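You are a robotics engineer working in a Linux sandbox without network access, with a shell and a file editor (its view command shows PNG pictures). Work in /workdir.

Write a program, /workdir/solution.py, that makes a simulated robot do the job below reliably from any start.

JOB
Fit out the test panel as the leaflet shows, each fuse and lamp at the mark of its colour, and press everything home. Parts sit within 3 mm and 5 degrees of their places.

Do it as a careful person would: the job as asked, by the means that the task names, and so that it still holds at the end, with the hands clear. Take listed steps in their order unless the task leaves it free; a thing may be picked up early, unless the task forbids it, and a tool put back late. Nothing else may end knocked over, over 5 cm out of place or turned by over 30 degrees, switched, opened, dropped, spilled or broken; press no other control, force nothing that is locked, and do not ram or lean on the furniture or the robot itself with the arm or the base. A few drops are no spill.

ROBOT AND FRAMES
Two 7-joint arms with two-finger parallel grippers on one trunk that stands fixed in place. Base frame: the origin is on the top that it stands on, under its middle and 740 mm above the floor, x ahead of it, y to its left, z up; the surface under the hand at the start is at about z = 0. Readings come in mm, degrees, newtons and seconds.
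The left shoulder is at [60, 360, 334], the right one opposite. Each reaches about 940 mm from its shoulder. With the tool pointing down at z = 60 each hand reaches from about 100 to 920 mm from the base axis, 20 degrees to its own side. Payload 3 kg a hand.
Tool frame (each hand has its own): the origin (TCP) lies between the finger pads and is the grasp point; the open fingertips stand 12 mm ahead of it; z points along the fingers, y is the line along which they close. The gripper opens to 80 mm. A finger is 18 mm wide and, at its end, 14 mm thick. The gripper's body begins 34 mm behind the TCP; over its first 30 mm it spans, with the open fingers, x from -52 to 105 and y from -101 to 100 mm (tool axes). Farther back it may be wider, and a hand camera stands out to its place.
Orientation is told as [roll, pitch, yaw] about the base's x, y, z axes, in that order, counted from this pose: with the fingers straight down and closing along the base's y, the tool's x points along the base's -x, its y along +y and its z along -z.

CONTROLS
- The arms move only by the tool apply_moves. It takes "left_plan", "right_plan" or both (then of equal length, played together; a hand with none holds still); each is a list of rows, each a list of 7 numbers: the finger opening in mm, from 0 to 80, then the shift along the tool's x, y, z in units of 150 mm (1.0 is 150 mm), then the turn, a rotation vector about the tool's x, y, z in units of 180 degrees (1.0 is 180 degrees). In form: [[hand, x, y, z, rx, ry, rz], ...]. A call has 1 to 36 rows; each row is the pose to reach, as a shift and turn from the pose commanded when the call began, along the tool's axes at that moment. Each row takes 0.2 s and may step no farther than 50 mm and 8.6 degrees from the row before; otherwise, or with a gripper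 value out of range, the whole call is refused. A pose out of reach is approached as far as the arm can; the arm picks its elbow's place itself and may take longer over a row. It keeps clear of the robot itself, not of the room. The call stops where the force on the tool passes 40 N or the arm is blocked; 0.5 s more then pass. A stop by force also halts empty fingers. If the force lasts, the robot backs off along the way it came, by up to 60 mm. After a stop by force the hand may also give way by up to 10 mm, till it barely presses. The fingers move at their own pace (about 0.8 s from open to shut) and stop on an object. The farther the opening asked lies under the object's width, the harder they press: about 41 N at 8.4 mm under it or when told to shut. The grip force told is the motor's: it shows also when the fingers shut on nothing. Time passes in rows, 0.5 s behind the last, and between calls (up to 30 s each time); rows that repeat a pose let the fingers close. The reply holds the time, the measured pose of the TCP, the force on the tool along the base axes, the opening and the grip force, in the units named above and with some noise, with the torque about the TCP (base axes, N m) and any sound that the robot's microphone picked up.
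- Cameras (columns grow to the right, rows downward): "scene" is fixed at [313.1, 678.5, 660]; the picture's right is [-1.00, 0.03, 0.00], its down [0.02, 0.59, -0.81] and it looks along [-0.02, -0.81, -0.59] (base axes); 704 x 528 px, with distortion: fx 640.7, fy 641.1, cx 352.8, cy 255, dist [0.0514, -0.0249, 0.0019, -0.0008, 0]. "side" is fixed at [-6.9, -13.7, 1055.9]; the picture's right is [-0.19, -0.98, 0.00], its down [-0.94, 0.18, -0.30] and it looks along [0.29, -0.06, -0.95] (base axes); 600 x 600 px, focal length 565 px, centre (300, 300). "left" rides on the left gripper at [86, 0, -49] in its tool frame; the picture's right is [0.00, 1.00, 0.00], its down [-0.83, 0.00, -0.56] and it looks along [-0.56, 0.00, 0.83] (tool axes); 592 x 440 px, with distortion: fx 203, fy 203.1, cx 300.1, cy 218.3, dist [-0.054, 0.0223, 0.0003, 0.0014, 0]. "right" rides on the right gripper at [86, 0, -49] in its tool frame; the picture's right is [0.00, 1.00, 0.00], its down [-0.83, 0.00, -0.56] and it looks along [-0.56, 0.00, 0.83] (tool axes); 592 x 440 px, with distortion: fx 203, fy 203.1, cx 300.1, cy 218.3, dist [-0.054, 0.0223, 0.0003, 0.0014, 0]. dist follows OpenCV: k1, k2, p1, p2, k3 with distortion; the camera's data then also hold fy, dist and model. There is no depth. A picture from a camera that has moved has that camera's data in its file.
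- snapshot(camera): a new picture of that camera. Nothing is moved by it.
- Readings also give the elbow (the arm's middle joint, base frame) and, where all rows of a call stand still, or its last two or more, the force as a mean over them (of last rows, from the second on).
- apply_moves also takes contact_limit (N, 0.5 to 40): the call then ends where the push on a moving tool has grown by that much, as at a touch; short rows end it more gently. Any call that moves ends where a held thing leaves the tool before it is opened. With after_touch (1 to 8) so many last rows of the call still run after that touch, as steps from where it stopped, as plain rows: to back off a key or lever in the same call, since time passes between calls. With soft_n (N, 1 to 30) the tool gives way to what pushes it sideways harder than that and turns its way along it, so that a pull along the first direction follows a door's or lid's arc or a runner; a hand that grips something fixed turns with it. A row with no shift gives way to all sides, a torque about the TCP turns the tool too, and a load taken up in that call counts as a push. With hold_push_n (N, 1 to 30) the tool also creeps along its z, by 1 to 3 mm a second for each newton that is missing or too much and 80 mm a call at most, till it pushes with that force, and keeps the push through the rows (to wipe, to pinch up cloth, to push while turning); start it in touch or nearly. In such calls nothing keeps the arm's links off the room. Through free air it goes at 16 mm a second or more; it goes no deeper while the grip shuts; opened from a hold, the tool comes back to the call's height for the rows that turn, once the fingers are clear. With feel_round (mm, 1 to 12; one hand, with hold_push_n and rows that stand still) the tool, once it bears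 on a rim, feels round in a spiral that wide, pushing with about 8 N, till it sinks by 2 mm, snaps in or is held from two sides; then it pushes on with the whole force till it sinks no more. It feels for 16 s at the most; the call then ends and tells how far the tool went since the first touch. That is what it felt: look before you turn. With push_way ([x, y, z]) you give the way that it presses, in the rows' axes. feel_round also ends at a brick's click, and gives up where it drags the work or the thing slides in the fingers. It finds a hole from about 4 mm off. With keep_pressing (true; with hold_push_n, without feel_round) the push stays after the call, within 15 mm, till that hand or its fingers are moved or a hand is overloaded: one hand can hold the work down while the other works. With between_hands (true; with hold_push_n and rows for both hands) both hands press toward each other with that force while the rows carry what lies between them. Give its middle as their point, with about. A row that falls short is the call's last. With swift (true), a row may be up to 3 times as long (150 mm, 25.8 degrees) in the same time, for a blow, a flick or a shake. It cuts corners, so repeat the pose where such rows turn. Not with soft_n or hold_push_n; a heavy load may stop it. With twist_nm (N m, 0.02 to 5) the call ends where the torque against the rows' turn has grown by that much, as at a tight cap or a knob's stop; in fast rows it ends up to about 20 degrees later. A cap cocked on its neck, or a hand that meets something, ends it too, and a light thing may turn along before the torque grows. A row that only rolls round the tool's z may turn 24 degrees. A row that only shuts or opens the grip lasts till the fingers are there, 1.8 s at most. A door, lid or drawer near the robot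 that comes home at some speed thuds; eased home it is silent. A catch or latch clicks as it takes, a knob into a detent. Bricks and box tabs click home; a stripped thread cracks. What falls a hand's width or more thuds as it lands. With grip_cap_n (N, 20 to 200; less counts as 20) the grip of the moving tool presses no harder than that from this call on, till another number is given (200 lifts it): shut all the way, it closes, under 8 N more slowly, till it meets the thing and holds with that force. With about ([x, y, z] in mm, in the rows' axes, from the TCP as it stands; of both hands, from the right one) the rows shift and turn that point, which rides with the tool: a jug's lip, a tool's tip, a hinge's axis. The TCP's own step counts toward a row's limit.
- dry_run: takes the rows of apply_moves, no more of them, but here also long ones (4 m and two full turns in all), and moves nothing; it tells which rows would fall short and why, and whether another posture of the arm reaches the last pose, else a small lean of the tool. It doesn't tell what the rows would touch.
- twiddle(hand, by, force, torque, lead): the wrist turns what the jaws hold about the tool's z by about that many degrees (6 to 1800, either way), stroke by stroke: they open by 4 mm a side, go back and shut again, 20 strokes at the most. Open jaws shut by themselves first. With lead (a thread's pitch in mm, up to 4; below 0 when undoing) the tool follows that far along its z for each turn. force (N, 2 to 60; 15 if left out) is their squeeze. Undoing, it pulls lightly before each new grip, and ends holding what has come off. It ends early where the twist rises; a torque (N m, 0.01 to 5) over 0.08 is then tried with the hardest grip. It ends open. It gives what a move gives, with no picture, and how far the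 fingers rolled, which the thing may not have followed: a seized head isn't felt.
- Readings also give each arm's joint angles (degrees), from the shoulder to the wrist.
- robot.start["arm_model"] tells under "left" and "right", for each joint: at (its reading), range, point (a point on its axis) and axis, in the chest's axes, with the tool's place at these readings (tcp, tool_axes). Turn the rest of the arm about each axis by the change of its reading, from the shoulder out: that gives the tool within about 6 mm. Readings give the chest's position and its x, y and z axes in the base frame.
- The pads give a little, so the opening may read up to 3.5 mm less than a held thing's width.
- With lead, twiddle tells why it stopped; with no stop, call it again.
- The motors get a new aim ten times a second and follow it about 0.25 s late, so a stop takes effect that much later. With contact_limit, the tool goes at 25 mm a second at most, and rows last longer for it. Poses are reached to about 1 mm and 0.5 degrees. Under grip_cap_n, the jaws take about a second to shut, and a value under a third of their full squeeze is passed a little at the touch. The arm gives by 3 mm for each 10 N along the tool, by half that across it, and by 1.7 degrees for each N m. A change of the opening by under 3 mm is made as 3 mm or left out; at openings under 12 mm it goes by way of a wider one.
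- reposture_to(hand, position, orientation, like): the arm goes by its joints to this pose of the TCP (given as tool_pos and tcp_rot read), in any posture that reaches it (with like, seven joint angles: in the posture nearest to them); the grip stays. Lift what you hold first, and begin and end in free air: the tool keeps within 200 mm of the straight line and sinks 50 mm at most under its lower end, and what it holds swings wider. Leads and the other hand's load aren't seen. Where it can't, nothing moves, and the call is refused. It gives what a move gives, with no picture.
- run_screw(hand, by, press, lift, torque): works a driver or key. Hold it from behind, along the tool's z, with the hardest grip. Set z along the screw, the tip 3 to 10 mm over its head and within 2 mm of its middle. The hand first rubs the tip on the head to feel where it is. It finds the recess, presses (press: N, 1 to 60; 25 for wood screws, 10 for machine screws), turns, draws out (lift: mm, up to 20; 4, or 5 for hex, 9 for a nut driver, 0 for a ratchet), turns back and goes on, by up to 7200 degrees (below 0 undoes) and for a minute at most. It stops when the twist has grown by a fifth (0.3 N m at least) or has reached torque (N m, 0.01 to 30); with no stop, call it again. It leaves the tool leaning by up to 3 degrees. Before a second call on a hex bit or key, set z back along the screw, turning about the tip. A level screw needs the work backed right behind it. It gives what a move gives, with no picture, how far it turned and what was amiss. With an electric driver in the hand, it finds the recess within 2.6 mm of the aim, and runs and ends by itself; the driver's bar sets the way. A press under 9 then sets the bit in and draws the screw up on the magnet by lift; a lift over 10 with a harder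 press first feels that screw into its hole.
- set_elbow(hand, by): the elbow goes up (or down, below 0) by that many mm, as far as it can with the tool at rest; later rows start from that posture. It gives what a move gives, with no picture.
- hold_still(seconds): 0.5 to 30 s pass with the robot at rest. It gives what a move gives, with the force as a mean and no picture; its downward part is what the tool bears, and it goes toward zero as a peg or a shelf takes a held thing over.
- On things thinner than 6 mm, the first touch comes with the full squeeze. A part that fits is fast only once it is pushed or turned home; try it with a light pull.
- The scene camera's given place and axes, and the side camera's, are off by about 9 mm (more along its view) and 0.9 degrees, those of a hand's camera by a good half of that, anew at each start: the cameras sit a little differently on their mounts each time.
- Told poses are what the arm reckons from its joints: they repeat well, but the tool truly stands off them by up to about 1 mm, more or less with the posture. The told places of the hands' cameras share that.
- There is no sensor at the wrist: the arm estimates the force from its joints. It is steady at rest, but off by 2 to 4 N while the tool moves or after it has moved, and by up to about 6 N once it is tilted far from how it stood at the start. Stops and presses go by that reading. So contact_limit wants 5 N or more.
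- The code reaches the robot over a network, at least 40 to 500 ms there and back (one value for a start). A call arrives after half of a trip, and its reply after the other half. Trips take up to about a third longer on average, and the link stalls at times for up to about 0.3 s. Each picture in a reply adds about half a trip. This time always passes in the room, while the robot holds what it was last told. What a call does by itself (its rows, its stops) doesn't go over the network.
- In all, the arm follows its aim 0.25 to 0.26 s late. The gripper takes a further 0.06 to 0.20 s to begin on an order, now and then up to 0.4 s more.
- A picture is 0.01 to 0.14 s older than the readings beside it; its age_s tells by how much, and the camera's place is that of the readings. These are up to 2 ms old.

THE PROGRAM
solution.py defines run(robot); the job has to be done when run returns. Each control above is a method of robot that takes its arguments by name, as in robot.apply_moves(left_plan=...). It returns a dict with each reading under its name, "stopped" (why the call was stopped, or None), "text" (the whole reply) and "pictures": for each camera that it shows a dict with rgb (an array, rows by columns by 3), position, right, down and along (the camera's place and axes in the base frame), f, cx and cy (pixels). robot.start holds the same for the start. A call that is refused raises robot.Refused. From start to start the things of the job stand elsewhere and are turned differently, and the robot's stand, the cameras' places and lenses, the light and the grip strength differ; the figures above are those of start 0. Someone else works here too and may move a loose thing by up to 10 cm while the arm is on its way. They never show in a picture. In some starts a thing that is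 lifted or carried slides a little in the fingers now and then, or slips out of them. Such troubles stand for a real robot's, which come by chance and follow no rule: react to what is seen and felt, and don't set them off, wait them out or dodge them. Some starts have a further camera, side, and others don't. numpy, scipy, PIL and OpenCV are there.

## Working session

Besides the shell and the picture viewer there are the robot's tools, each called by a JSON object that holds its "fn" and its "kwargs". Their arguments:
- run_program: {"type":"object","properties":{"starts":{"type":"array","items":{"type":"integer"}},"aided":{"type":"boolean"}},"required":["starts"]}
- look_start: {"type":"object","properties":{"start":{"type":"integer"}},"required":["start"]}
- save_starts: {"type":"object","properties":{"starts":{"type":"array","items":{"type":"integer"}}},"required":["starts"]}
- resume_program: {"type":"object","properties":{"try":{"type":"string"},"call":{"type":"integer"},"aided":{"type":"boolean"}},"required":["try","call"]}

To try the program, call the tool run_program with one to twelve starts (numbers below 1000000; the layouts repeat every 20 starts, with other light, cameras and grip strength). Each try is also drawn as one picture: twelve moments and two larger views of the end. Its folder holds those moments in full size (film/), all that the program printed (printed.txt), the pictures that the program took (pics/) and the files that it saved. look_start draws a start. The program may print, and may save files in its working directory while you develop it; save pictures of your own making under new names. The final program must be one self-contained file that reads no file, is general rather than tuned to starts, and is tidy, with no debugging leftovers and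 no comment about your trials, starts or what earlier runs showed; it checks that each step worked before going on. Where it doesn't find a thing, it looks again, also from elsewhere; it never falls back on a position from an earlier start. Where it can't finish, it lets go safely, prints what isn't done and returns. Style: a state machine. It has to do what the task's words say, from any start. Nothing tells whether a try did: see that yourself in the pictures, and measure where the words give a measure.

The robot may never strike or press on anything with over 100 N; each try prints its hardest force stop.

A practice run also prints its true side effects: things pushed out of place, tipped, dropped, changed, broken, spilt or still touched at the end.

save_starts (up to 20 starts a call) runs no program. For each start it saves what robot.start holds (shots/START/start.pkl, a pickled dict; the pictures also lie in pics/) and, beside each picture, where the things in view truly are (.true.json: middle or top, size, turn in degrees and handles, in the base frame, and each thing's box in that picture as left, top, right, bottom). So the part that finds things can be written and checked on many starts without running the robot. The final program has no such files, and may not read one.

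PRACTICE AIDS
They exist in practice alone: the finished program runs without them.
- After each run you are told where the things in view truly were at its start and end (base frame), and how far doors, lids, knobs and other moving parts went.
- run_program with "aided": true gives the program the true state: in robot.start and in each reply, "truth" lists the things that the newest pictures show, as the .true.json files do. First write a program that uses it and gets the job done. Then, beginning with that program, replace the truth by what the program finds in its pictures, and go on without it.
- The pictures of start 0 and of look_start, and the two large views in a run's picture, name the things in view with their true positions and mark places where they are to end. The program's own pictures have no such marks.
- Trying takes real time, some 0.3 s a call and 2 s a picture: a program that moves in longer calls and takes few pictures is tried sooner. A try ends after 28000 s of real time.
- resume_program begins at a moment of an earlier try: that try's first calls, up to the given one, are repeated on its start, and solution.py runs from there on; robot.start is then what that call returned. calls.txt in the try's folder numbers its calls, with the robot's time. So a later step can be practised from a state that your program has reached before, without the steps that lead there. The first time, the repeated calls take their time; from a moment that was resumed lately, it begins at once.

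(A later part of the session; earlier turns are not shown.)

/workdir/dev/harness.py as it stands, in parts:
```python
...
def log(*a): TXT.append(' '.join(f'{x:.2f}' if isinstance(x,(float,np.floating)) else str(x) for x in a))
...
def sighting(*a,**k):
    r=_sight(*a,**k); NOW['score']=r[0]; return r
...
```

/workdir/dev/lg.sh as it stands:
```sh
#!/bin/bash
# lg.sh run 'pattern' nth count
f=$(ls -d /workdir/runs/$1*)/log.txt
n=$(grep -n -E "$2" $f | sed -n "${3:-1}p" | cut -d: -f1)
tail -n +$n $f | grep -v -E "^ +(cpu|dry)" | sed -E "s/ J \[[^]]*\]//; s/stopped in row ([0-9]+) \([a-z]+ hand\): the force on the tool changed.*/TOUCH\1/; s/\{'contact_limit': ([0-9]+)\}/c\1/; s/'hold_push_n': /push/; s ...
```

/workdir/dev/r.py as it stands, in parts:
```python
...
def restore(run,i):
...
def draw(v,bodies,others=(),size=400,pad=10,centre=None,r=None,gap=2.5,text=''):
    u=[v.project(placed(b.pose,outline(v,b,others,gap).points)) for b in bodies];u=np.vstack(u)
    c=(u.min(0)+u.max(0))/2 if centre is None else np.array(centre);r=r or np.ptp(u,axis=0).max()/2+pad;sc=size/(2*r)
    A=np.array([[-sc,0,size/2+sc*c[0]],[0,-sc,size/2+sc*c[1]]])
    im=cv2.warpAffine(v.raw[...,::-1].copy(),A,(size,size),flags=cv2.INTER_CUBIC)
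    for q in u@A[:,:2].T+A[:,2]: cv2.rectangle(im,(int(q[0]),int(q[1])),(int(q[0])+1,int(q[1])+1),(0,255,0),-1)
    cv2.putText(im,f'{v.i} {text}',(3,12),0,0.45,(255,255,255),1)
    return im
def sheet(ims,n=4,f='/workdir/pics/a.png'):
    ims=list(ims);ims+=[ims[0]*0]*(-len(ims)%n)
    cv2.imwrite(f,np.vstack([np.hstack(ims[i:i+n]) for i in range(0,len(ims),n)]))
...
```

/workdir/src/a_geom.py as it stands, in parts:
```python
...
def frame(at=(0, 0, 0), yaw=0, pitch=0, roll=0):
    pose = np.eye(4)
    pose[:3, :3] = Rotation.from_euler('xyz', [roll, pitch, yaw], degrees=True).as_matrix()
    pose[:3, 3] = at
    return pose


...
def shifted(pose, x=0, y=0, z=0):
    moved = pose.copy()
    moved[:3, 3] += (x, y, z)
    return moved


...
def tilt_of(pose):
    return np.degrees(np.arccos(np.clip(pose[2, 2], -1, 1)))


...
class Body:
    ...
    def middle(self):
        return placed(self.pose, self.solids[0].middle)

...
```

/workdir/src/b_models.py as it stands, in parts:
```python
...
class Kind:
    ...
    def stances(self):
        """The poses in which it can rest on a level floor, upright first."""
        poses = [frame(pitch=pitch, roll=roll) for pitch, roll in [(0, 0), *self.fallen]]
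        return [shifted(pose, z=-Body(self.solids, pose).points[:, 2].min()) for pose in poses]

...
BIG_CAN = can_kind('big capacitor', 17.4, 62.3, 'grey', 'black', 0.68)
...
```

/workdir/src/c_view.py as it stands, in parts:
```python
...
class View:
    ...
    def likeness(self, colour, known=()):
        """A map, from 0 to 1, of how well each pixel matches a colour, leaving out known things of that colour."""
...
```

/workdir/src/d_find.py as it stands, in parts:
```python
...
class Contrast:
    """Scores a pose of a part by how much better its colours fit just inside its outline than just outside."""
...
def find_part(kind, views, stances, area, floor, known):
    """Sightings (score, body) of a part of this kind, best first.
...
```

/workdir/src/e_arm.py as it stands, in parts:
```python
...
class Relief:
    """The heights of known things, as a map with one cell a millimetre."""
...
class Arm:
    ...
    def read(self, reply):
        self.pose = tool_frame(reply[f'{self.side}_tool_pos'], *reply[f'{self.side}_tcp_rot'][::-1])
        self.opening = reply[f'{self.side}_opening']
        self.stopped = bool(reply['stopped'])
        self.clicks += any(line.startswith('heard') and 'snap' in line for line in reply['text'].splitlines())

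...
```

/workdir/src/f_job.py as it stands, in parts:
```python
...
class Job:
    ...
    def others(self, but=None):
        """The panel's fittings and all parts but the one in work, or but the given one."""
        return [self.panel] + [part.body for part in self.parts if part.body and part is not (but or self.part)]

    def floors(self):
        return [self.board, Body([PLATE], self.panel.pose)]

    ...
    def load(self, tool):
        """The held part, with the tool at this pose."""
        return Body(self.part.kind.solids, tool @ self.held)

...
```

{"fn": "run_program", "kwargs": {"starts": [2,3,12]}}

```text
start 2: the program ran to its end; ended at 1810 s after 1325 calls; force stops 0; side effects: none; picture: runs/017_start2/film.png
truly, at the start (base frame, mm): big can capacitor middle [325.0, -355.0, 47.0], turned -90.0 degrees; small can capacitor middle [325.0, -435.0, 41.0], turned -90.0 degrees; red fuse middle [280.0, 159.0, 24.0], turned -90.0 degrees; yellow fuse middle [280.0, 94.0, 24.0], turned -90.0 degrees; blue fuse middle [280.0, 224.0, 24.0], turned -90.0 degrees; porcelain fuse cover middle [400.0, 225.0, 33.0], turned -90.0 degrees; porcelain fuse cover middle [400.0, 160.0, 33.0], turned -90.0 degrees; porcelain fuse cover middle [400.0, 95.0, 33.0], turned -90.0 degrees; red pilot lamp middle [205.0, 95.0, 31.0], turned -90.0 degrees; yellow pilot lamp middle [205.0, 225.0, 31.0], turned -90.0 degrees; blue pilot lamp middle [205.0, 160.0, 31.0], turned -90.0 degrees; mushroom knob middle [410.0, -395.0, 25.0], turned -90.0 degrees; plug-in relay middle [235.0, -355.0, 40.0], turned -90.0 degrees; plug-in relay middle [235.0, -435.0, 40.0], turned -90.0 degrees; test panel leaflet middle [599.0, -112.0, 133.0],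 turned -91.0 degrees
truly, at the end (base frame, mm): big can capacitor middle [379.0, -356.0, 29.0], turned -89.0 degrees; small can capacitor middle [338.0, -242.0, 65.0], turned -75.0 degrees; red fuse middle [241.0, 2.0, 56.0], turned -90.0 degrees; yellow fuse middle [241.0, -56.0, 56.0], turned -90.0 degrees; blue fuse middle [241.0, -114.0, 56.0], turned -90.0 degrees; porcelain fuse cover middle [270.0, 126.0, 33.0], turned 79.0 degrees; porcelain fuse cover middle [240.0, -114.0, 57.0], turned -90.0 degrees; porcelain fuse cover middle [406.0, 120.0, 33.0], turned 179.0 degrees; red pilot lamp middle [283.0, 81.0, 23.0], turned 173.0 degrees; yellow pilot lamp middle [493.0, -49.0, 11.0], turned -168.0 degrees; blue pilot lamp middle [-64.0, 145.0, 11.0], turned -6.0 degrees; mushroom knob middle [278.0, -210.0, 59.0], turned -28.0 degrees; plug-in relay middle [218.0, -178.0, 65.0], turned -90.0 degrees; plug-in relay middle [218.0, -242.0, 65.0], turned -90.0 degrees; towel middle [123.0, 600.0, 20.0], its own corners [[53.0, 643.0, 1.0], [10.0, 548.0, 16.0], [268.0, 559.0, 1.0], [219.0, 689.0, 1.0]], 28% lying open; test panel middle [280.0, -120.0, 36.0], turned -90.0 degrees
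No way was found to take the fuse cover; looking at it again.
The blue lamp was not found.
No way was found to take the yellow lamp; looking at it again.
No way was found to take the yellow lamp; looking at it again.
No way was found to take the red lamp; looking at it again.
No way was found to take the red lamp; looking at it again.
No way was found to take the big capacitor; looking at it again.
No way was found to take the big capacitor; looking at it again.
All parts are fitted and pressed home.
blue fuse: PAGLXPS(279,226,24 t4)+=
yellow fuse: PAGLXPS(280,95,22 t2)PA!PS+=
red fuse: PAGLXPS(279,161,23 t8)PA!PS+=
fuse cover: PAGLXPS(401,160,33 t1)+=
fuse cover: PAGLXPS(398,101,28 t90)PAGPAG+D(424,49,27 t90)PAG+D(391,118,28 t90)PA+D(425,49,29 t90)+D(391,119,28 t91)PAPPGIVEUP
fuse cover: PS+XPS(401,120,28 t90)+DB(403,118,28 t90)+DB(403,118,28 t90)+DB(403,119,28 t90)+DB(404,119,28 t90)...21,28 t90)PGIVEUP
blue lamp: PAPAGLXPSGIVEUP
yellow lamp: +XPS(492,-38,10 t80~)PPS(490,-38,11 t86)PPS(491,-38,11 t86)PGIVEUP
red lamp: +XPS(283,71,21 t91)PPS(283,71,22 t93)PPS(282,71,22 t91)PGIVEUP
small capacitor: PAGLXPS(326,-433,45 t0)+=
big capacitor: PAGLXPS(498,-218,17 t90)PPS(499,-224,5 t80~)PPS(500,-279,2 t89~)PGIVEUP
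knob: PAPAGPAG+XPS(294,-337,20 t5~)PAPA+=PAPA!PS(251,-197,50 t68~)PA+B(252,-197,52 t62)+D(359,-474,27 t0)+=
relay: PAGLXPS(235,-355,51 t1)+=
relay: PAGLXPS(236,-435,51 t1)+=

start 3: the program ran to its end; ended at 1674 s after 1512 calls; force stops 0; side effects: none; picture: runs/017_start3/film.png
truly, at the start (base frame, mm): big can capacitor middle [325.0, -355.0, 47.0], turned -90.0 degrees; small can capacitor middle [325.0, -435.0, 41.0], turned -90.0 degrees; red fuse middle [280.0, 159.0, 24.0], turned -90.0 degrees; yellow fuse middle [280.0, 94.0, 24.0], turned -90.0 degrees; blue fuse middle [280.0, 224.0, 24.0], turned -90.0 degrees; porcelain fuse cover middle [400.0, 225.0, 33.0], turned -90.0 degrees; porcelain fuse cover middle [400.0, 160.0, 33.0], turned -90.0 degrees; porcelain fuse cover middle [400.0, 95.0, 33.0], turned -90.0 degrees; red pilot lamp middle [205.0, 95.0, 31.0], turned -90.0 degrees; yellow pilot lamp middle [205.0, 225.0, 31.0], turned -90.0 degrees; blue pilot lamp middle [205.0, 160.0, 31.0], turned -90.0 degrees; mushroom knob middle [410.0, -395.0, 25.0], turned -90.0 degrees; plug-in relay middle [235.0, -355.0, 40.0], turned -90.0 degrees; plug-in relay middle [235.0, -435.0, 40.0], turned -90.0 degrees; test panel leaflet middle [597.0, -8.0, 133.0], turned -91.0 degrees; test panel middle [280.0, -120.0, 36.0], turned -90.0 degrees
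truly, at the end (base frame, mm): big can capacitor middle [338.0, -178.0, 71.0], turned -120.0 degrees; small can capacitor middle [339.0, -242.0, 65.0], turned -76.0 degrees; red fuse middle [241.0, 2.0, 56.0], turned -90.0 degrees; yellow fuse middle [275.0, 59.0, 19.0], turned 90.0 degrees; blue fuse middle [240.0, -114.0, 56.0], turned -90.0 degrees; porcelain fuse cover middle [240.0, 2.0, 57.0], turned -90.0 degrees; porcelain fuse cover middle [240.0, -114.0, 57.0], turned -90.0 degrees; porcelain fuse cover middle [394.0, 116.0, 29.0], turned 179.0 degrees; red pilot lamp middle [427.0, -267.0, 23.0], turned 90.0 degrees; yellow pilot lamp middle [338.0, -56.0, 56.0], turned -75.0 degrees; blue pilot lamp middle [338.0, -114.0, 56.0], turned -75.0 degrees; mushroom knob middle [278.0, -210.0, 59.0], turned -108.0 degrees; plug-in relay middle [239.0, -308.0, 26.0], turned 79.0 degrees; plug-in relay middle [218.0, -242.0, 65.0], turned -90.0 degrees; towel middle [123.0, 600.0, 20.0], its own corners [[53.0, 643.0, 1.0], [10.0, 548.0, 16.0], [268.0, 559.0, 1.0], [219.0, 689.0, 1.0]], 28% lying open; test panel middle [280.0, -120.0, 36.0], turned -90.0 degrees
No way was found to take the yellow fuse; looking at it again.
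No way was found to take the yellow fuse; looking at it again.
No way was found to take the small capacitor; looking at it again.
No way was found to take the relay; looking at it again.
No way was found to take the relay; looking at it again.
All parts are fitted and pressed home.
blue fuse: PA!PSPAGLXPS(277,226,23 t10)+=
yellow fuse: +XPS(275,60,18 t10)PPS(274,59,17 t3)PPS(274,59,17 t5)PGIVEUP
red fuse: PAGLXPS(280,160,22 t11)+=
fuse cover: PAGLXPS(401,160,33 t1)+=
fuse cover: PAGLXPS(405,96,32 t1)+XPS(377,118,28 t91)PAG+D(422,117,29 t90)+D(423,57,28 t90)+D(394,117,28 t90)P...GPAGPAGPAGPGIVEUP
fuse cover: PAGLXPS(401,226,32 t0)+=
blue lamp: PAGLXPS(205,160,40 t3)+=
yellow lamp: PAGLXPS(205,225,41 t2)+=
red lamp: PAGLXPS(74,109,11 t90)+D(418,-134,23 t90)+D(417,-179,22 t89)+D(415,-238,22 t90)+D(415,-178,22 t90)+D...68,22 t90)PGIVEUP
small capacitor: PAGLXPS(243,-450,15 t86~)PPS(325,-436,44 t1)+=
big capacitor: PAGLXPS(325,-356,49 t2~)+=
knob: +XPS(388,-366,28 t2)+=
relay: +XPS(241,-293,23 t86)PPS(241,-295,24 t94)PPS(241,-295,23 t92)PGIVEUP
relay: +XPS(227,-347,63 t1~)+=

start 12: the program ran to its end; ended at 2272 s after 2721 calls; force stops 24, the hardest at 58 N; side effects: none; picture: runs/017_start12/film.png
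truly, at the start (base frame, mm): big can capacitor middle [325.0, -355.0, 47.0], turned -90.0 degrees; small can capacitor middle [325.0, -435.0, 41.0], turned -90.0 degrees; red fuse middle [280.0, 159.0, 24.0], turned -90.0 degrees; yellow fuse middle [280.0, 94.0, 24.0], turned -90.0 degrees; blue fuse middle [280.0, 224.0, 24.0], turned -90.0 degrees; porcelain fuse cover middle [400.0, 225.0, 33.0], turned -90.0 degrees; porcelain fuse cover middle [400.0, 160.0, 33.0], turned -90.0 degrees; porcelain fuse cover middle [400.0, 95.0, 33.0], turned -90.0 degrees; red pilot lamp middle [205.0, 95.0, 31.0], turned -90.0 degrees; yellow pilot lamp middle [205.0, 225.0, 31.0], turned -90.0 degrees; blue pilot lamp middle [205.0, 160.0, 31.0], turned -90.0 degrees; mushroom knob middle [410.0, -395.0, 25.0], turned -90.0 degrees; plug-in relay middle [235.0, -355.0, 40.0], turned -90.0 degrees; plug-in relay middle [235.0, -435.0, 40.0], turned -90.0 degrees; test panel leaflet middle [595.0, -120.0, 133.0], turned -90.0 degrees; panel parts board middle [325.0, -120.0, 13.0], turned -90.0 degrees
truly, at the end (base frame, mm): big can capacitor middle [369.0, -313.0, 30.0], turned -45.0 degrees; small can capacitor middle [337.0, -242.0, 65.0], turned -68.0 degrees; red fuse middle [397.0, 45.0, 19.0], turned -95.0 degrees; yellow fuse middle [241.0, -16.0, 51.0], turned -153.0 degrees; blue fuse middle [240.0, -114.0, 56.0], turned -90.0 degrees; porcelain fuse cover middle [364.0, 175.0, 29.0], turned -1.0 degrees; porcelain fuse cover middle [426.0, -31.0, 29.0], turned -2.0 degrees; porcelain fuse cover middle [239.0, -56.0, 57.0], turned -90.0 degrees; red pilot lamp middle [245.0, 58.0, 23.0], turned -105.0 degrees; yellow pilot lamp middle [288.0, 157.0,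 23.0], turned -163.0 degrees; blue pilot lamp middle [422.0, -208.0, 23.0], turned 91.0 degrees; mushroom knob middle [248.0, -226.0, 50.0], turned -159.0 degrees; plug-in relay middle [217.0, -242.0, 65.0], turned -90.0 degrees; plug-in relay middle [221.0, -298.0, 35.0], turned -90.0 degrees; test panel middle [279.0, -120.0, 36.0], turned -90.0 degrees; panel parts board middle [325.0, -120.0, 13.0], turned -90.0 degrees
No way was found to take the yellow fuse; looking at it again.
No way was found to take the yellow fuse; looking at it again.
No way was found to take the red fuse; looking at it again.
No way was found to take the red fuse; looking at it again.
No way was found to take the fuse cover; looking at it again.
No way was found to take the yellow lamp; looking at it again.
No way was found to take the yellow lamp; looking at it again.
No way was found to take the red lamp; looking at it again.
No way was found to take the red lamp; looking at it again.
No way was found to take the big capacitor; looking at it again.
No way was found to take the big capacitor; looking at it again.
No way was found to take the knob; looking at it again.
No way was found to take the relay; looking at it again.
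No way was found to take the relay; looking at it again.
No way was found to take the relay; looking at it again.
All parts are fitted and pressed home.
blue fuse: PAGLXPS(281,225,23 t7)+=
yellow fuse: +XPS(240,-17,50 t20~)PPS(240,-18,50 t19~)PPS(240,-18,49 t19~)PGIVEUP
red fuse: +XPS(396,44,16 t15)PPS(397,45,18 t3)PPS(396,44,18 t21)PGIVEUP
fuse cover: +XPS(316,73,30 t100~)PAGPAPPS(314,63,32 t78~)PAGPAG+D(434,-12,29 t90)+D(423,-90,28 t91)+D(423,-31,30 t90)PGIVEUP
fuse cover: PAGLXPS(399,96,32 t0)+=
fuse cover: PAGLXPS(394,213,33 t0)+apaB(395,213,25 t0~)PA+apaB(394,219,105 t7~)PA!PS(401,337,16 t91)PAGPAG+D(3...28 t90)PAGPGIVEUP
blue lamp: PAGPAGPAG+XPS(114,143,8 t96~)PA+D(424,-141,22 t90)PA+D(415,-209,21 t90)PA+D(415,-268,21 t90)+D(415,...08,20 t90)PGIVEUP
yellow lamp: PA!PS(206,225,41 t0)PAG+XPS(208,212,53 t2~)+B(224,185,55 t5~)PA!PS(285,167,22 t88)PPS(285,167,22 t88)PPGIVEUP
red lamp: PS+XPS(235,61,22 t92)PPS(235,61,19 t92~)PPGIVEUP
small capacitor: PSPAGLXPS(319,-438,44 t0)+=
big capacitor: PAGPAGLXPS(320,-525,20 t89)PAPAPAPA!PS(320,-528,9 t88~)PPS(495,-356,19 t89)PPGIVEUP
knob: PSPAGLXPS(373,-443,20 t8~)PAPA+=PAPAPAPA!PS(247,-222,50 t66)PPGIVEUP
relay: PS+XPS(224,-299,31 t116~)PPS(224,-301,41 t89~)PAPPGIVEUP
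relay: PSPAGLXPS(225,-287,41 t59~)PPS(235,-356,52 t1)+=
```

```bash
cd /workdir; R() { grep -E '^## .* (plan|set_down|put_back)|route|found|INJECT' runs/$1/log.txt | sed -E 's/np.(int|float)64//; s/array//g; s/ +/ /g; s/\[ /[/g; s/ call [0-9]+//' ; }; R 017_start3 | awk '/red lamp plan/{f=1} /small capacitor plan/{f=0} f' | cut -c1-150 | head -24; echo; R 017_start3 | awk '/fuse cover plan/{c++} c>=5&&c<12' | cut -c1-150; echo;  R 017_start2 | awk '/big capacitor plan/{f=1} /knob plan/{f=0} f' | cut -c1-150 | head -12; cat dev/kin.py | head -50
```

```text
## red lamp plan t 884.40
 route 24 dry 5 ('left', (21), ([204.4, 95.8, 42.2, -29.9, 15. , 0. ]), ([337.5, 2.2, 67.2, 0.1, 15. , -0. ]))
 INJECT lift 3 4
## red lamp plan t 900.80
 found red lamp [74.4 109.2 10.8] tilt 90 head -1 True
## red lamp plan t 906.00
 route 240 dry 0 None
 route 130 dry 27 ('right', (21), ([75.9, 109.2, 17.1, -1.1, 5. , 0. ]), ([417.5, -133.6, 28.3, 150. , 5. , 0. ]))
## red lamp set_down t 938.50
 found red lamp [418.4 -134.1 22.5] tilt 90 head 150 True
## red lamp plan t 950.30
 route 240 dry 0 None
 route 130 dry 2 ('right', (21), ([418.9, -134.4, 28.1, -30.2, 15. , -0. ]), ([415.4, -179. , 28.1, -0. , 15. , -0. ]))
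## red lamp set_down t 973.30
 found red lamp [416.6 -179.3 21.9] tilt 89 head 180 True
## red lamp plan t 981.60
 route 240 dry 0 None
 route 130 dry 2 ('right', (21), ([416.1, -179.3, 28.3, -0.4, 5. , -0. ]), ([414.4, -238.1, 28.3, -0. , 5. , -0. ]))
## red lamp set_down t 999.90
 found red lamp [415.1 -237.9 21.6] tilt 90 head -180 True
## red lamp plan t 1007.50
 route 240 dry 0 None
 route 130 dry 2 ('right', (21), ([414.7, -237.9, 28.3, 0.2, 5. , -0. ]), ([414.4, -179. , 28.3, -0. , 5. , -0. ]))
## red lamp set_down t 1022.30

## fuse cover plan t 321.10
 found fuse cover [404.8 96.1 32.2] tilt 1 head -4 True
## fuse cover plan t 325.40
 route 2 dry 2 ('left', (34.0), ([404.8, 96.1, 43.2, -4.3, 15. , 0. ]), ([239.7, -55.9, 67.3, 0. , 15. , 0. ]))
 INJECT carry 3 7
## fuse cover plan t 357.10
 found fuse cover [377.5 117.7 27.8] tilt 91 head 178 True
## fuse cover plan t 362.50
 route 264 dry 25 None
 route 143 dry 2 ('left', (72.6), ([367.1, 118. , 28.4, -1.6, 5. , 0. ]), ([412.7, 116.9, 28.4, -0. , 5. , 0. ]))
## fuse cover plan t 401.60
 route 264 dry 25 None
 route 143 dry 19 ('left', (72.6), ([365.4, 117.8, 31.3, -1.8, -15. , -0. ]), ([411.9, 116.9, 31.3, -0. , -15. , 0. ]))
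## fuse cover set_down t 431.10
 found fuse cover [422.3 117. 28.8] tilt 90 head -180 True
## fuse cover plan t 440.80
 route 264 dry 22 None
 route 143 dry 2 ('left', (72.6), ([412. , 117. , 28.4, 0.2, 5. , 0. ]), ([412.7, 57.7, 28.4, -0. , 5. , 0. ]))
## fuse cover set_down t 471.90
 found fuse cover [423.5 57.5 28.2] tilt 90 head -180 True
## fuse cover plan t 481.70
 route 288 dry 6 None
 route 156 dry 2 ('left', (72.6), ([413.1, 57.5, 28.4, 0. , 5. , 0. ]), ([382.7, 116.9, 28.4, -0. , 5. , 0. ]))
## fuse cover set_down t 507.00
 found fuse cover [393.8 116.7 27.9] tilt 90 head -180 True

## big capacitor plan t 1349.50
 route 24 dry 2 ('right', (34.8), ([325.7, -354.7, 61.1, -15. , 15. , -0. ]), ([338.7, -177.5, 85.4, -0.1, 15. , 0. ]))
 INJECT lift 3 5
## big capacitor plan t 1366.80
 found big capacitor [497.6 -218.5 17.4] tilt 90 head 90 True
## big capacitor plan t 1371.70
 route 312 dry 0 None
 route 169 dry 0 None
## big capacitor plan t 1371.70
 found big capacitor [499.1 -223.8 5.3] tilt 80 head 93 False
## big capacitor plan t 1392.70
 route 312 dry 0 None
import numpy as np, pickle
from scipy.spatial.transform import Rotation as Rot
from scipy.optimize import least_squares
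DOWN=np.diag([-1.,1,-1])
def rot(r=0,p=0,y=0): return Rot.from_euler('xyz',[r,p,y],degrees=True).as_matrix()@DOWN
st=pickle.load(open('/workdir/shots/0/start.pkl','rb'))
def fk(side,q,pts=False):
    m=st['arm_model'][side]
    R=np.eye(3);t=np.zeros(3);P=[]
    for i in range(7):
        a=np.array(m['axis'][i]);a/=np.linalg.norm(a);p=np.array(m['point'][i])
        P.append(R@p+t+[0,0,334])
        Ri=Rot.from_rotvec(a*np.radians(q[i]-m['at'][i])).as_matrix()
        t=t+R@(p-Ri@p);R=R@Ri
    out=R@np.array(m['tcp'])+t+[0,0,334], R@np.array(m['tool_axes']).T
    return out+(np.array(P),) if pts else out
def ik(side,p,R,q0,margin=0,w=0.0):
    m=st['arm_model'][side];rg=np.array(m['range'])
    def f(q):
        pp,RR=fk(side,q)
        return np.r_[pp-p,Rot.from_matrix(R.T@RR).as_rotvec()*200,w*(q-q0)]
    s=least_squares(f,np.clip(q0,rg[:,0]+margin+.01,rg[:,1]-margin-.01),bounds=(rg[:,0]+margin,rg[:,1]-margin),max_nfev=100)
    return s.x,np.linalg.norm(s.fun[:6])
if __name__=='__main__':
    print(fk('right',[40.4, -65.2, -62.6, 173.8, -60.2, 68.2, 34.5]))
    rng=np.random.default_rng(0)
    for p,pitch in [((235,-355,55),0),((235,-435,55),0),((235,-355,55),15),((235,-355,55),25),((235,-355,110),25),((325,-355,60),0),((225,-235,80),0),((225,-235,80),25)]:
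        print(p,pitch)
        sols=[]
        for k in range(25):
            rg=np.array(st['arm_model']['right']['range'])
            q,e=ik('right',np.array(p),rot(0,pitch,0),rng.uniform(rg[:,0],rg[:,1]) if k else np.array([0,0,0,150,0,30,0.]),margin=2)
            if e<0.5: sols.append(q)
        for q in sols[:6]: print('   ',q.round(0),fk('right',q,True)[2][[3,4]].round(0).tolist())
```

```bash
cd /workdir; cat runs/017_start*/log.txt | grep '^     dry' | sed -E 's/row [0-9, ]+\(row [0-9]+:/ /; s/short by.*//; s/[0-9]+/N/g' | cut -c1-90 | sort | uniq -c | sort -rn | head -20; grep -c '' runs/017_start12/log.txt; grep -B3 'passed its limit' runs/017_start12/log.txt | grep '^##' | sed 's/ t .*//' | sort | uniq -c
```

```text
    949      dry right hand would fall short:   the arm would meet the other arm; 
    411      dry every row is in reach
    317      dry left hand would fall short:   joint N, N at its end (N is at the shoulder
    303      dry right hand would fall short:   the arm would meet the robot's body; 
     87      dry left hand would fall short:   the arm would meet the robot's body; 
     55      dry left hand would fall short:   the arm would meet the other arm; 
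     48      dry right hand would fall short:   joint N, N at its end (N is at the shoulde
     45      dry right hand would fall short:   the arm would meet the other arm; s
     35      dry right hand would fall short:   joint N, N at its end (N is at the shoulder); sh
     35      dry left hand would fall short:   joint N, N at its end (N is at the shoulder); sho
     32      dry right hand would fall short:   joint N, N at its end (N is at the shoulder);
     32      dry left hand would fall short:   joint N, N at its end (N is at the shoulder); 
     30      dry left hand would fall short:   the arm would meet the other arm; short 
     21      dry left hand would fall short:   the arm would meet the robot's bod
     21      dry left hand would fall short:   joint N at its end (N is at the shoulder); short 
     18      dry left hand would fall short:   the arm would meet the robot's body; s
     14      dry left hand would fall short:   the arm can't take that pose from this post
     13      dry left hand would fall short:   the arm would meet the robot's body
     10      dry left hand would fall short:   the arm would meet the robot's 
      9      dry left hand would fall short:   joint N, N at its end (N is at the s
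4094
      2 ## blue lamp approach
      1 ## blue lamp dropped
      2 ## blue lamp grasp
      1 ## red lamp search
      1 ## yellow lamp approach
      1 ## yellow lamp grasp
      2 ## yellow lamp plan
      1 ## yellow lamp put_back
      2 ## yellow lamp search
```

```bash
cd /workdir; python - <<'E'
import pickle,numpy as np
st=pickle.load(open('shots/0/start.pkl','rb'));m=st['arm_model']['right']
for i in range(7): print(m['at'][i],m['range'][i],m['point'][i],m['axis'][i])
print(m['tcp'])
E
awk '/^## /{s=$0} /passed its limit/{print s; print $0}' runs/017_start12/log.txt | sed -E 's/ +/ /g; s/stops so far.*hardest at/H/; s/\| stopped in row/R/; s/\(right hand.*|\(left hand.*//; s/ call.*//' | uniq | cut -c1-150 | head -24; dev/lg.sh 017_start12 'blue lamp plan' 1 14 170
```

```text
2.8 [-164.0, 164.0] [60.0, -360.0, 0.0] [0.0, 0.0, 1.0]
3.85 [-99.0, 99.0] [60.0, -360.0, 0.0] [-0.0489, 0.9988, 0.0]
-0.73 [-164.0, 164.0] [81.2, -359.0, 315.3] [0.0671, 0.0033, 0.9977]
122.43 [6.0, 174.0] [163.5, -356.0, 309.8] [-0.0362, 0.9993, -0.0009]
0.07 [-164.0, 164.0] [521.6, -343.1, 149.0] [0.8055, 0.0287, -0.5919]
53.73 [-33.0, 179.0] [521.6, -343.1, 149.0] [-0.0356, 0.9994, 0.0001]
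2.07 [-209.0, 119.0] [609.5, -340.0, 42.0] [-0.0003, 0.0001, -1.0]
[609.5, -340.0, -58.0]
## blue lamp grasp t 1074.40
 mv 915 r 4 [231.4 80.1 124.1] [ 2.2 6.5 -0.7] F [-0.2 1.8 -2.4] w 34.60 J [ 28 12 38 143 -2 28 68] H 48 N R 2 
## blue lamp approach t 1087.50
 mv 1037 r 7 [227. 103.1 123.7] [ 9.1 4.5 -1.9] F [-0.4 1.1 -1.4] w 34.60 J [ 29 14 38 144 -3 18 71] H 53 N R 3 
## blue lamp grasp t 1097.80
 mv 1039 r 8 [223.3 111.6 126. ] [10.4 2.4 -6.2] F [-1.3 -5.2 1.6] w 34.60 J [ 34 13 34 144 -8 16 80] H 53 N R 3 
## blue lamp approach t 1099.20
 mv 1094 r 12 [206.9 132.8 104.8] [ 9.4 8.9 -33.6] F [-1.3 0.1 0. ] w 34.60 J [ 45 18 25 142 -5 11 108] H 53 N R 8 
## blue lamp dropped t 1123.30
 mv 1105 r 4 [188.5 150.4 120.4] [-15.1 15.4 -61.9] F [ 2.5 1. -2.8] w 0.00 J [ 63 18 9 130 32 37 105] H 53 N R 3 
## blue lamp search t 1124.80
 mv 1125 r 17 [174. 72.6 240. ] [-24.8 15.1 -51.5] F [-1. 0.5 0.3] w 79.90 J [ 58 -1 9 134 26 66 100] H 53 N R 4 
## yellow lamp search t 1382.50
 mv 1424 r 7 [282.5 66. 99.1] [-0.1 3.8 9.4] F [ 1. 0.3 -2.3] w 35.30 J [126 32 -60 136 50 41 17] H 53 N R 3 
## yellow lamp search t 1382.50
 mv 1440 r 7 [285.1 36.1 239.3] [ 0. 6.4 10.6] F [-1.4 0.8 -1. ] w 79.90 J [ 161 26 -104 138 35 59 23] H 53 N R 3 
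## yellow lamp approach t 1400.00
 mv 1657 r 19 [228.1 121.5 123.8] [ 0.4 26.6 -66.9] F [ 0.7 1.2 -0.1] w 35.00 J [145 44 -75 138 97 54 68] H 53 N R 17 
## yellow lamp grasp t 1439.30
 mv 1659 r 4 [224.5 137.1 115.5] [ 0.1 27. -68.7] F [-0.6 0.8 -1. ] w 35.00 J [136 34 -64 136 93 43 69] H 53 N R 2 
## yellow lamp search t 1480.50
 mv 1817 r 5 [206. 172.9 152.3] [ -0.2 15.6 -68.7] F [-1.8 2.6 -2.5] w 0.00 J [126 22 -50 131 54 32 102] H 53 N R 2 
## yellow lamp search t 1480.50
 mv 1831 r 4 [201.5 171.9 160.3] [ -1.4 15.5 -68.8] F [-3.6 0.8 -2.2] w 79.90 J [126 21 -51 131 52 33 104] H 53 N R 2 
## blue lamp plan t 1064.50
 route 24 dry 20 ('right', np.int64(21), ([204.9, 159.5, 42.1, -0. , -5. , 0. ]), ([338.5, -114. , 66.9, 0.3, -5. , 0. ]))
 mv 912 l 7 [351.4 174.5 106.7] [0.3 -14.6 0.3] F [1.6 0.6 0.9] w 79.90 left hand out of reach, approached as far as the arm can: row 2 (row 2: joint 1, 4 at its end (1 i
## blue lamp approach t 1070.70
 mv 913 r 17 [229.1 74.4 125. ] [0.7 7.8 -0.4] F [-1. -3.3 0.7] w 34.60 right hand out of reach, approached as far as the arm can: row 15 (row 15: the arm would meet the 
164: follow 1.40 [206.2 159.9 11.1 0. -0. -0. ] score 0.85 level True
## blue lamp grasp t 1074.40
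 mv 915 r 4 [231.4 80.1 124.1] [2.2 6.5 -0.7] F [-0.2 1.8 -2.4] w 34.60 stops so far: 3, the hardest at 48 N | stopped in row 2 (left hand): the force on the tool passed 
## blue lamp plan t 1075.70
 route 24 dry 61 ('right', np.int64(21), ([206.2, 159.9, 42.1, 30. , -5. , 0. ]), ([338.5, -114. , 66.9, 0.3, -5. , 0. ]))
## blue lamp approach t 1075.70
 mv 977 r 6 [234.9 90.5 125.1] [5.7 6. 2.7] F [0.8 -5.2 0.5] w 34.60 right hand out of reach, approached as far as the arm can: row 2 (row 2: the arm would meet the other
165: follow 1.34 [205.3 158.9 11.1 0. -0. -0. ] score 0.83 level True
## blue lamp grasp t 1086.50
```

View /workdir/runs/017_start12/film.png

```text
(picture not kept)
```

```bash
cd /workdir; awk '/^## fuse cover grasp/{g=1;b=""} g{b=b"\n"$0} /^   cpu/{if(g){getline n; if(n~/plan/) print b; g=0}}' runs/017_start3/log.txt | sed -E 's/ J \[[^]]*\]//; s/ +/ /g; s/stopped in row.*changed.*/TOUCH/' | grep -v cpu | cut -c1-150 | head -24; grep -n -B1 'held False' runs/017_start*/log.txt | grep pic | awk '{print $1,$3}' | sed 's/runs.017_//; s/.log.txt-[0-9]*-//' | tr '\n' ';'; python - <<'E'
import json,glob
for s in range(20):
    seen=None
    for f in glob.glob(f'shots/{s}/pics/*.true.json'):
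        d=json.load(open(f)); d=d if isinstance(d,list) else d.get('things',d)
        for t in d:
            if 'leaflet' in t.get('name',''): seen={k:v for k,v in t.items() if k not in('name','box')}
    if s<8: print(s,seen)
E
```

```text
## fuse cover grasp t 395.70 call 289
 mv 290 l 2 [366.2 118.1 70.6] [ 0. 5.2 -1.5] F [1.2 0. 0.5] w 79.70 
 mv 291 l 10 {'contact_limit': 10} [366.3 117.7 28.4] [ 0.2 4.9 -1.8] F [ 1.1 -1.1 0.4] w 79.70 
 pic 84
 follow None [398.2 116.8 28.4 68.4 -70.6 -70.6] score 0.30 level True
 mv 293 l 4 [366.2 118. 70.6] [ 0.2 4.9 -1.8] F [ 1. -0.2 1. ] w 79.70 

## fuse cover grasp t 526.40 call 435
 mv 436 l 6 [381.2 115.3 72.6] [ 0. -24.8 0.5] F [1.3 0.4 0.3] w 80.10 
 mv 437 l 10 {'contact_limit': 10} [380.6 116.1 31. ] [ -0.2 -25.3 0.6] F [0.5 0.4 0.7] w 80.10 
 pic 102
 follow None [414.3 116.4 28.4 69.6 -68.8 -68.8] score 0.26 level True
 mv 439 l 4 [380.8 116.3 72.6] [ -0.2 -25.2 0.6] F [ 0.1 -0.3 0.4] w 80.10 

## fuse cover grasp t 544.50 call 456
 mv 457 l 6 [380.8 116. 72.6] [ -0.1 -24.7 0.4] F [ 0.5 -0.1 0.1] w 80.10 
 mv 458 l 10 {'contact_limit': 10} [381.2 115.8 30.9] [ 0. -24.8 0.4] F [ 1. -0.1 0.4] w 80.10 
 pic 104
 follow None [414.5 116.2 28.4 69.4 -69.2 -69.2] score 0.21 level True
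 mv 460 l 4 [381.1 116.5 72. ] [ 0.4 -25. 0.1] F [ 0.6 -0.4 0.2] w 80.10 

## fuse cover grasp t 565.70 call 477
 mv 478 l 6 [380.5 116.2 72.5] [ 0.2 -25. -1. ] F [ 0.3 -0.9 0.7] w 80.10 
start12 117;start12 125;start2 123;start2 127;start2 131;start2 135;start2 139;start2 143;start2 147;start2 151;start2 155;start2 159;start2 163;start2 167;start2 171;0 {'centre': [599.0, -98.0, 133.0], 'size': [420.0, 193.0, 265.0], 'yaw': -91.0, 'tilt': 0, 'foot_top_z': [0.0, 265.0]}
1 {'centre': [595.0, -129.0, 133.0], 'size': [420.0, 193.0, 265.0], 'yaw': -90.0, 'tilt': 0, 'foot_top_z': [0.0, 265.0]}
2 {'centre': [599.0, -112.0, 133.0], 'size': [420.0, 193.0, 265.0], 'yaw': -91.0, 'tilt': 0, 'foot_top_z': [0.0, 265.0]}
3 {'centre': [597.0, -8.0, 133.0], 'size': [420.0, 193.0, 265.0], 'yaw': -91.0, 'tilt': 0, 'foot_top_z': [0.0, 265.0]}
4 {'centre': [601.0, -110.0, 133.0], 'size': [420.0, 193.0, 265.0], 'yaw': -90.0, 'tilt': 0, 'foot_top_z': [0.0, 265.0]}
5 {'centre': [596.0, -121.0, 133.0], 'size': [420.0, 193.0, 265.0], 'yaw': -89.0, 'tilt': 0, 'foot_top_z': [0.0, 265.0]}
6 {'centre': [601.0, -144.0, 133.0], 'size': [420.0, 193.0, 265.0], 'yaw': -89.0, 'tilt': 0, 'foot_top_z': [0.0, 265.0]}
7 {'centre': [595.0, -120.0, 133.0], 'size': [420.0, 193.0, 265.0], 'yaw': -90.0, 'tilt': 0, 'foot_top_z': [0.0, 265.0]}
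```

```bash
cd /workdir; cat > dev/w3.py <<'E'
exec(open('/workdir/dev/r.py').read())
ims=[]
for run,i in (('017_start3',83),('017_start3',84),('017_start3',102),('017_start2',122),('017_start2',123),('017_start12',116),('017_start12',117),('017_start12',125)):
    j,v=restore(run,i)
    b=j.load(v.tool) if j.held is not None else j.part.body
    ims.append(draw(v,[b],(),pad=30,text=v.tag))
sheet(ims)
E
python dev/w3.py
```

```text
(no output)
```

View /workdir/pics/a.png

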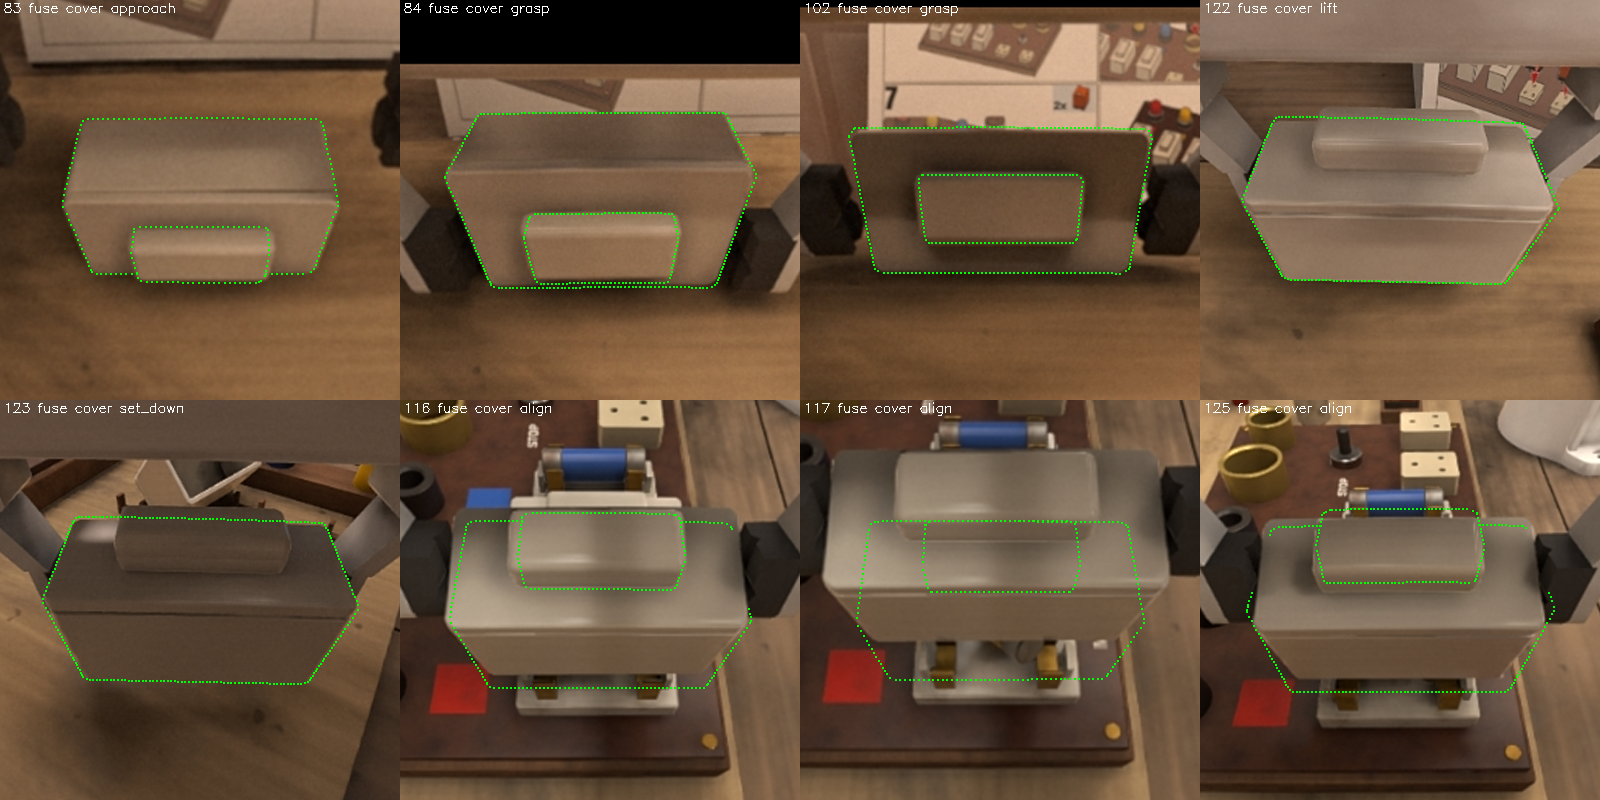

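```bash
cd /workdir; cat > dev/srch.py <<'E'
exec(open('/workdir/dev/r.py').read())
import re
def searches(run):
    """(part name, [picture numbers]) of each search state"""
    out=[];cur=None
    for l in open(f'/workdir/runs/{run}/log.txt'):
        if l.startswith('##'):
            cur=None
            if ' search ' in l: cur=[l[3:l.index(' search')],[],[]]; out.append(cur)
        elif cur and l.startswith('     pic'): cur[1].append(int(l.split()[1]))
        elif cur and l.startswith('   found'): cur[2].append(re.sub(' +',' ',l.strip()))
    return out
E
cat > dev/w4.py <<'E'
exec(open('/workdir/dev/srch.py').read())
ims=[]
for run in ('017_start2','017_start12'):
    s=[s for s in searches(run) if s[0]=='big capacitor'][0]; print(s)
    for i in s[1][:3]:
        j,v=restore(run,i); im=v.raw[::-1,::-1,::-1].copy(); cv2.putText(im,str(i),(3,15),0,0.5,(255,255,255),1); ims.append(im)
sheet(ims,3)
E
python dev/w4.py
```

```text
['big capacitor', [240, 241, 242], ['found big capacitor [ 497.6 -218.5 17.4] tilt 90 head 90 True']]
['big capacitor', [299, 300, 301], ['found big capacitor [ 319.5 -525.2 19.6] tilt 89 head 179 True']]
```

View /workdir/pics/a.png

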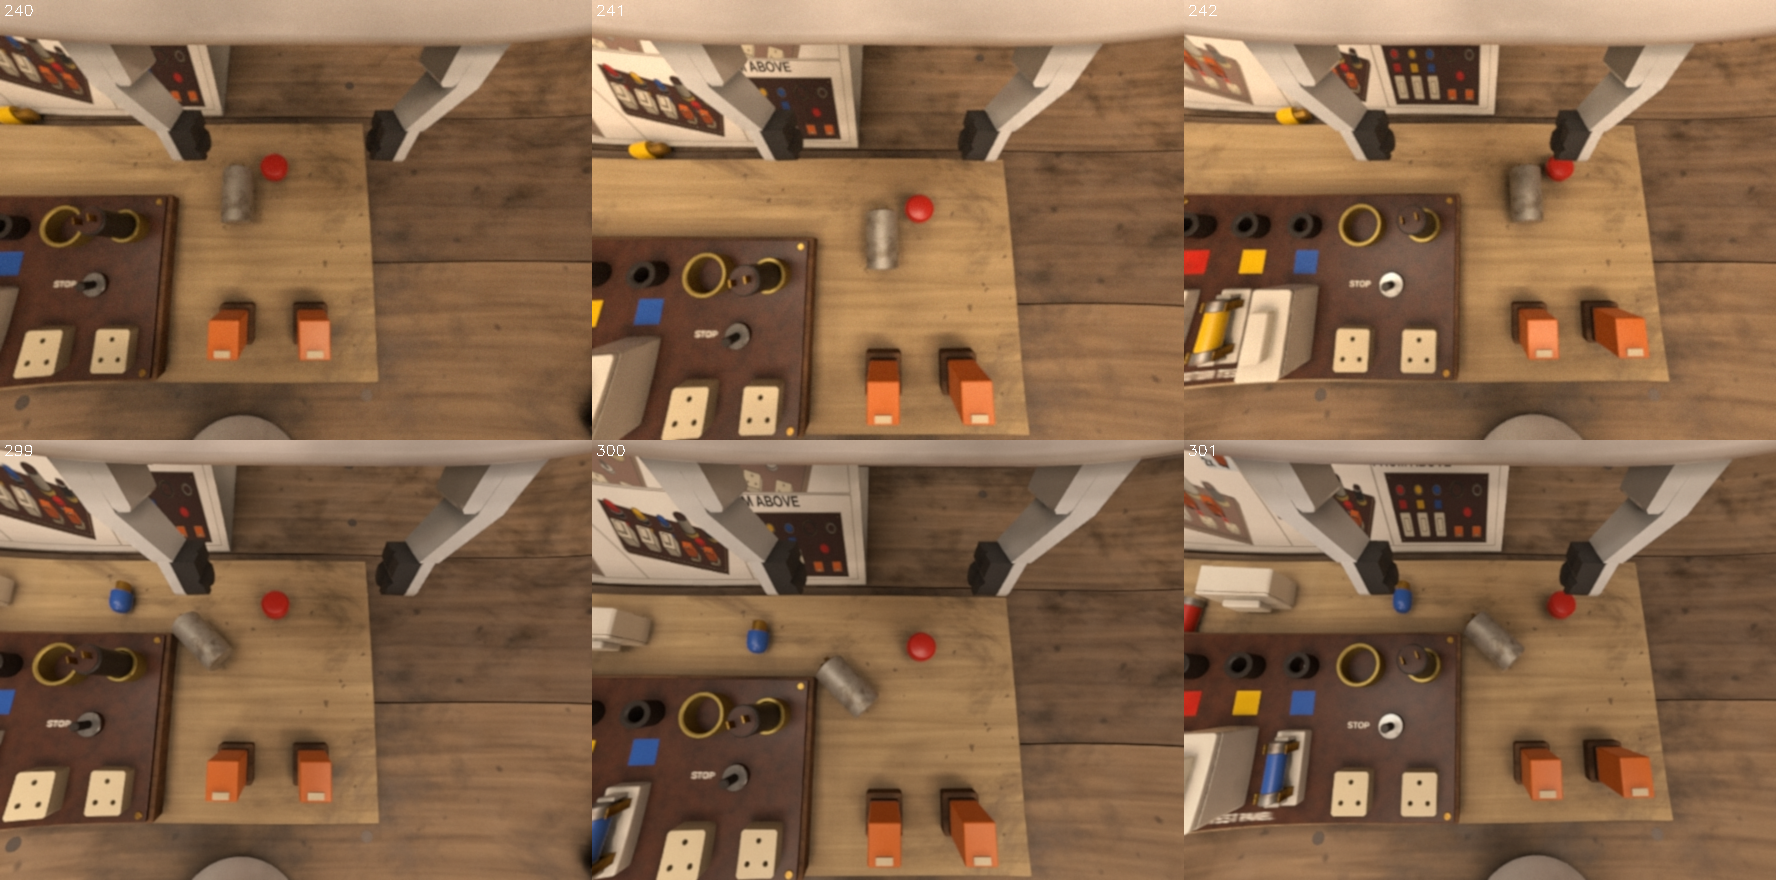

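```bash
cd /workdir; cat > dev/w5.py <<'E'
exec(open('/workdir/dev/srch.py').read())
ims=[]
for run,ids in (('017_start2',(241,)),('017_start12',(300,))):
    for i in ids:
        j,v=restore(run,i)
        L=np.log(v.rgb/v.camera.white+0.04); red=L[...,0]-L[...,1]; yel=L[...,1]-L[...,2]
        for m in (v.likeness('grey'),1-(red+yel)/0.8,1-yel/0.5):
            ims.append(cv2.cvtColor((255*m.clip(0,1)).astype(np.uint8)[::-1,::-1].copy(),cv2.COLOR_GRAY2BGR))
sheet(ims,3)
for run,ids,at in (('017_start2',(240,241,242),(379,-356,0)),('017_start12',(299,300,301),(369,-313,45))):
    vs=[restore(run,i)[1] for i in ids]; j=restore(run,ids[0])[0]; k=BIG_CAN
    for yaw in (at[2],at[2]+180):
        b=Body(k.solids,frame((at[0],at[1],11),yaw)@k.stances[1]); b.pose=shifted(b.pose,*(np.array(at[:2])-b.middle[:2]))
        s,b=sighting(k,b,vs,j.others(),4,loose=False); print(run,yaw,s,Contrast(k.solids,vs,j.others())(b,vs,j.others()),b.middle)
    near=np.array([325,-355.])
    for s,b in find_part(k,vs,k.stances,(near-170,near+170),Relief(j.floors()).under,j.others())[:5]: print('   ',round(s,2),b.middle,round(tilt_of(b.pose)))
E
python dev/w5.py
```

```text
017_start2 0 0.4311138244673132 [0.13] [ 384.67 -352.94   28.4 ]
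017_start2 180 0.2674459895217402 [0.08] [ 379.06 -352.99   28.4 ]
    0.48 [ 497.59 -218.52   17.4 ] 90
    0.47 [ 495.39 -257.69   20.15] 89
    0.47 [ 497.53 -238.51   17.4 ] 90
    0.45 [ 495.45 -277.86   20.1 ] 91
    0.43 [ 495.51 -343.82   19.78] 85
017_start12 45 0.46045179935098135 [0.15] [ 373.07 -309.61   28.4 ]
017_start12 225 0.2744298678950945 [0.08] [ 369.23 -313.38   28.4 ]
    0.49 [ 319.53 -525.21   19.63] 89
    0.46 [ 488.1  -229.58   28.47] 90
    0.45 [ 488.08 -249.66   28.47] 90
    0.45 [ 495.13 -267.96   18.56] 91
    0.44 [ 493.88 -281.65   20.55] 86
```

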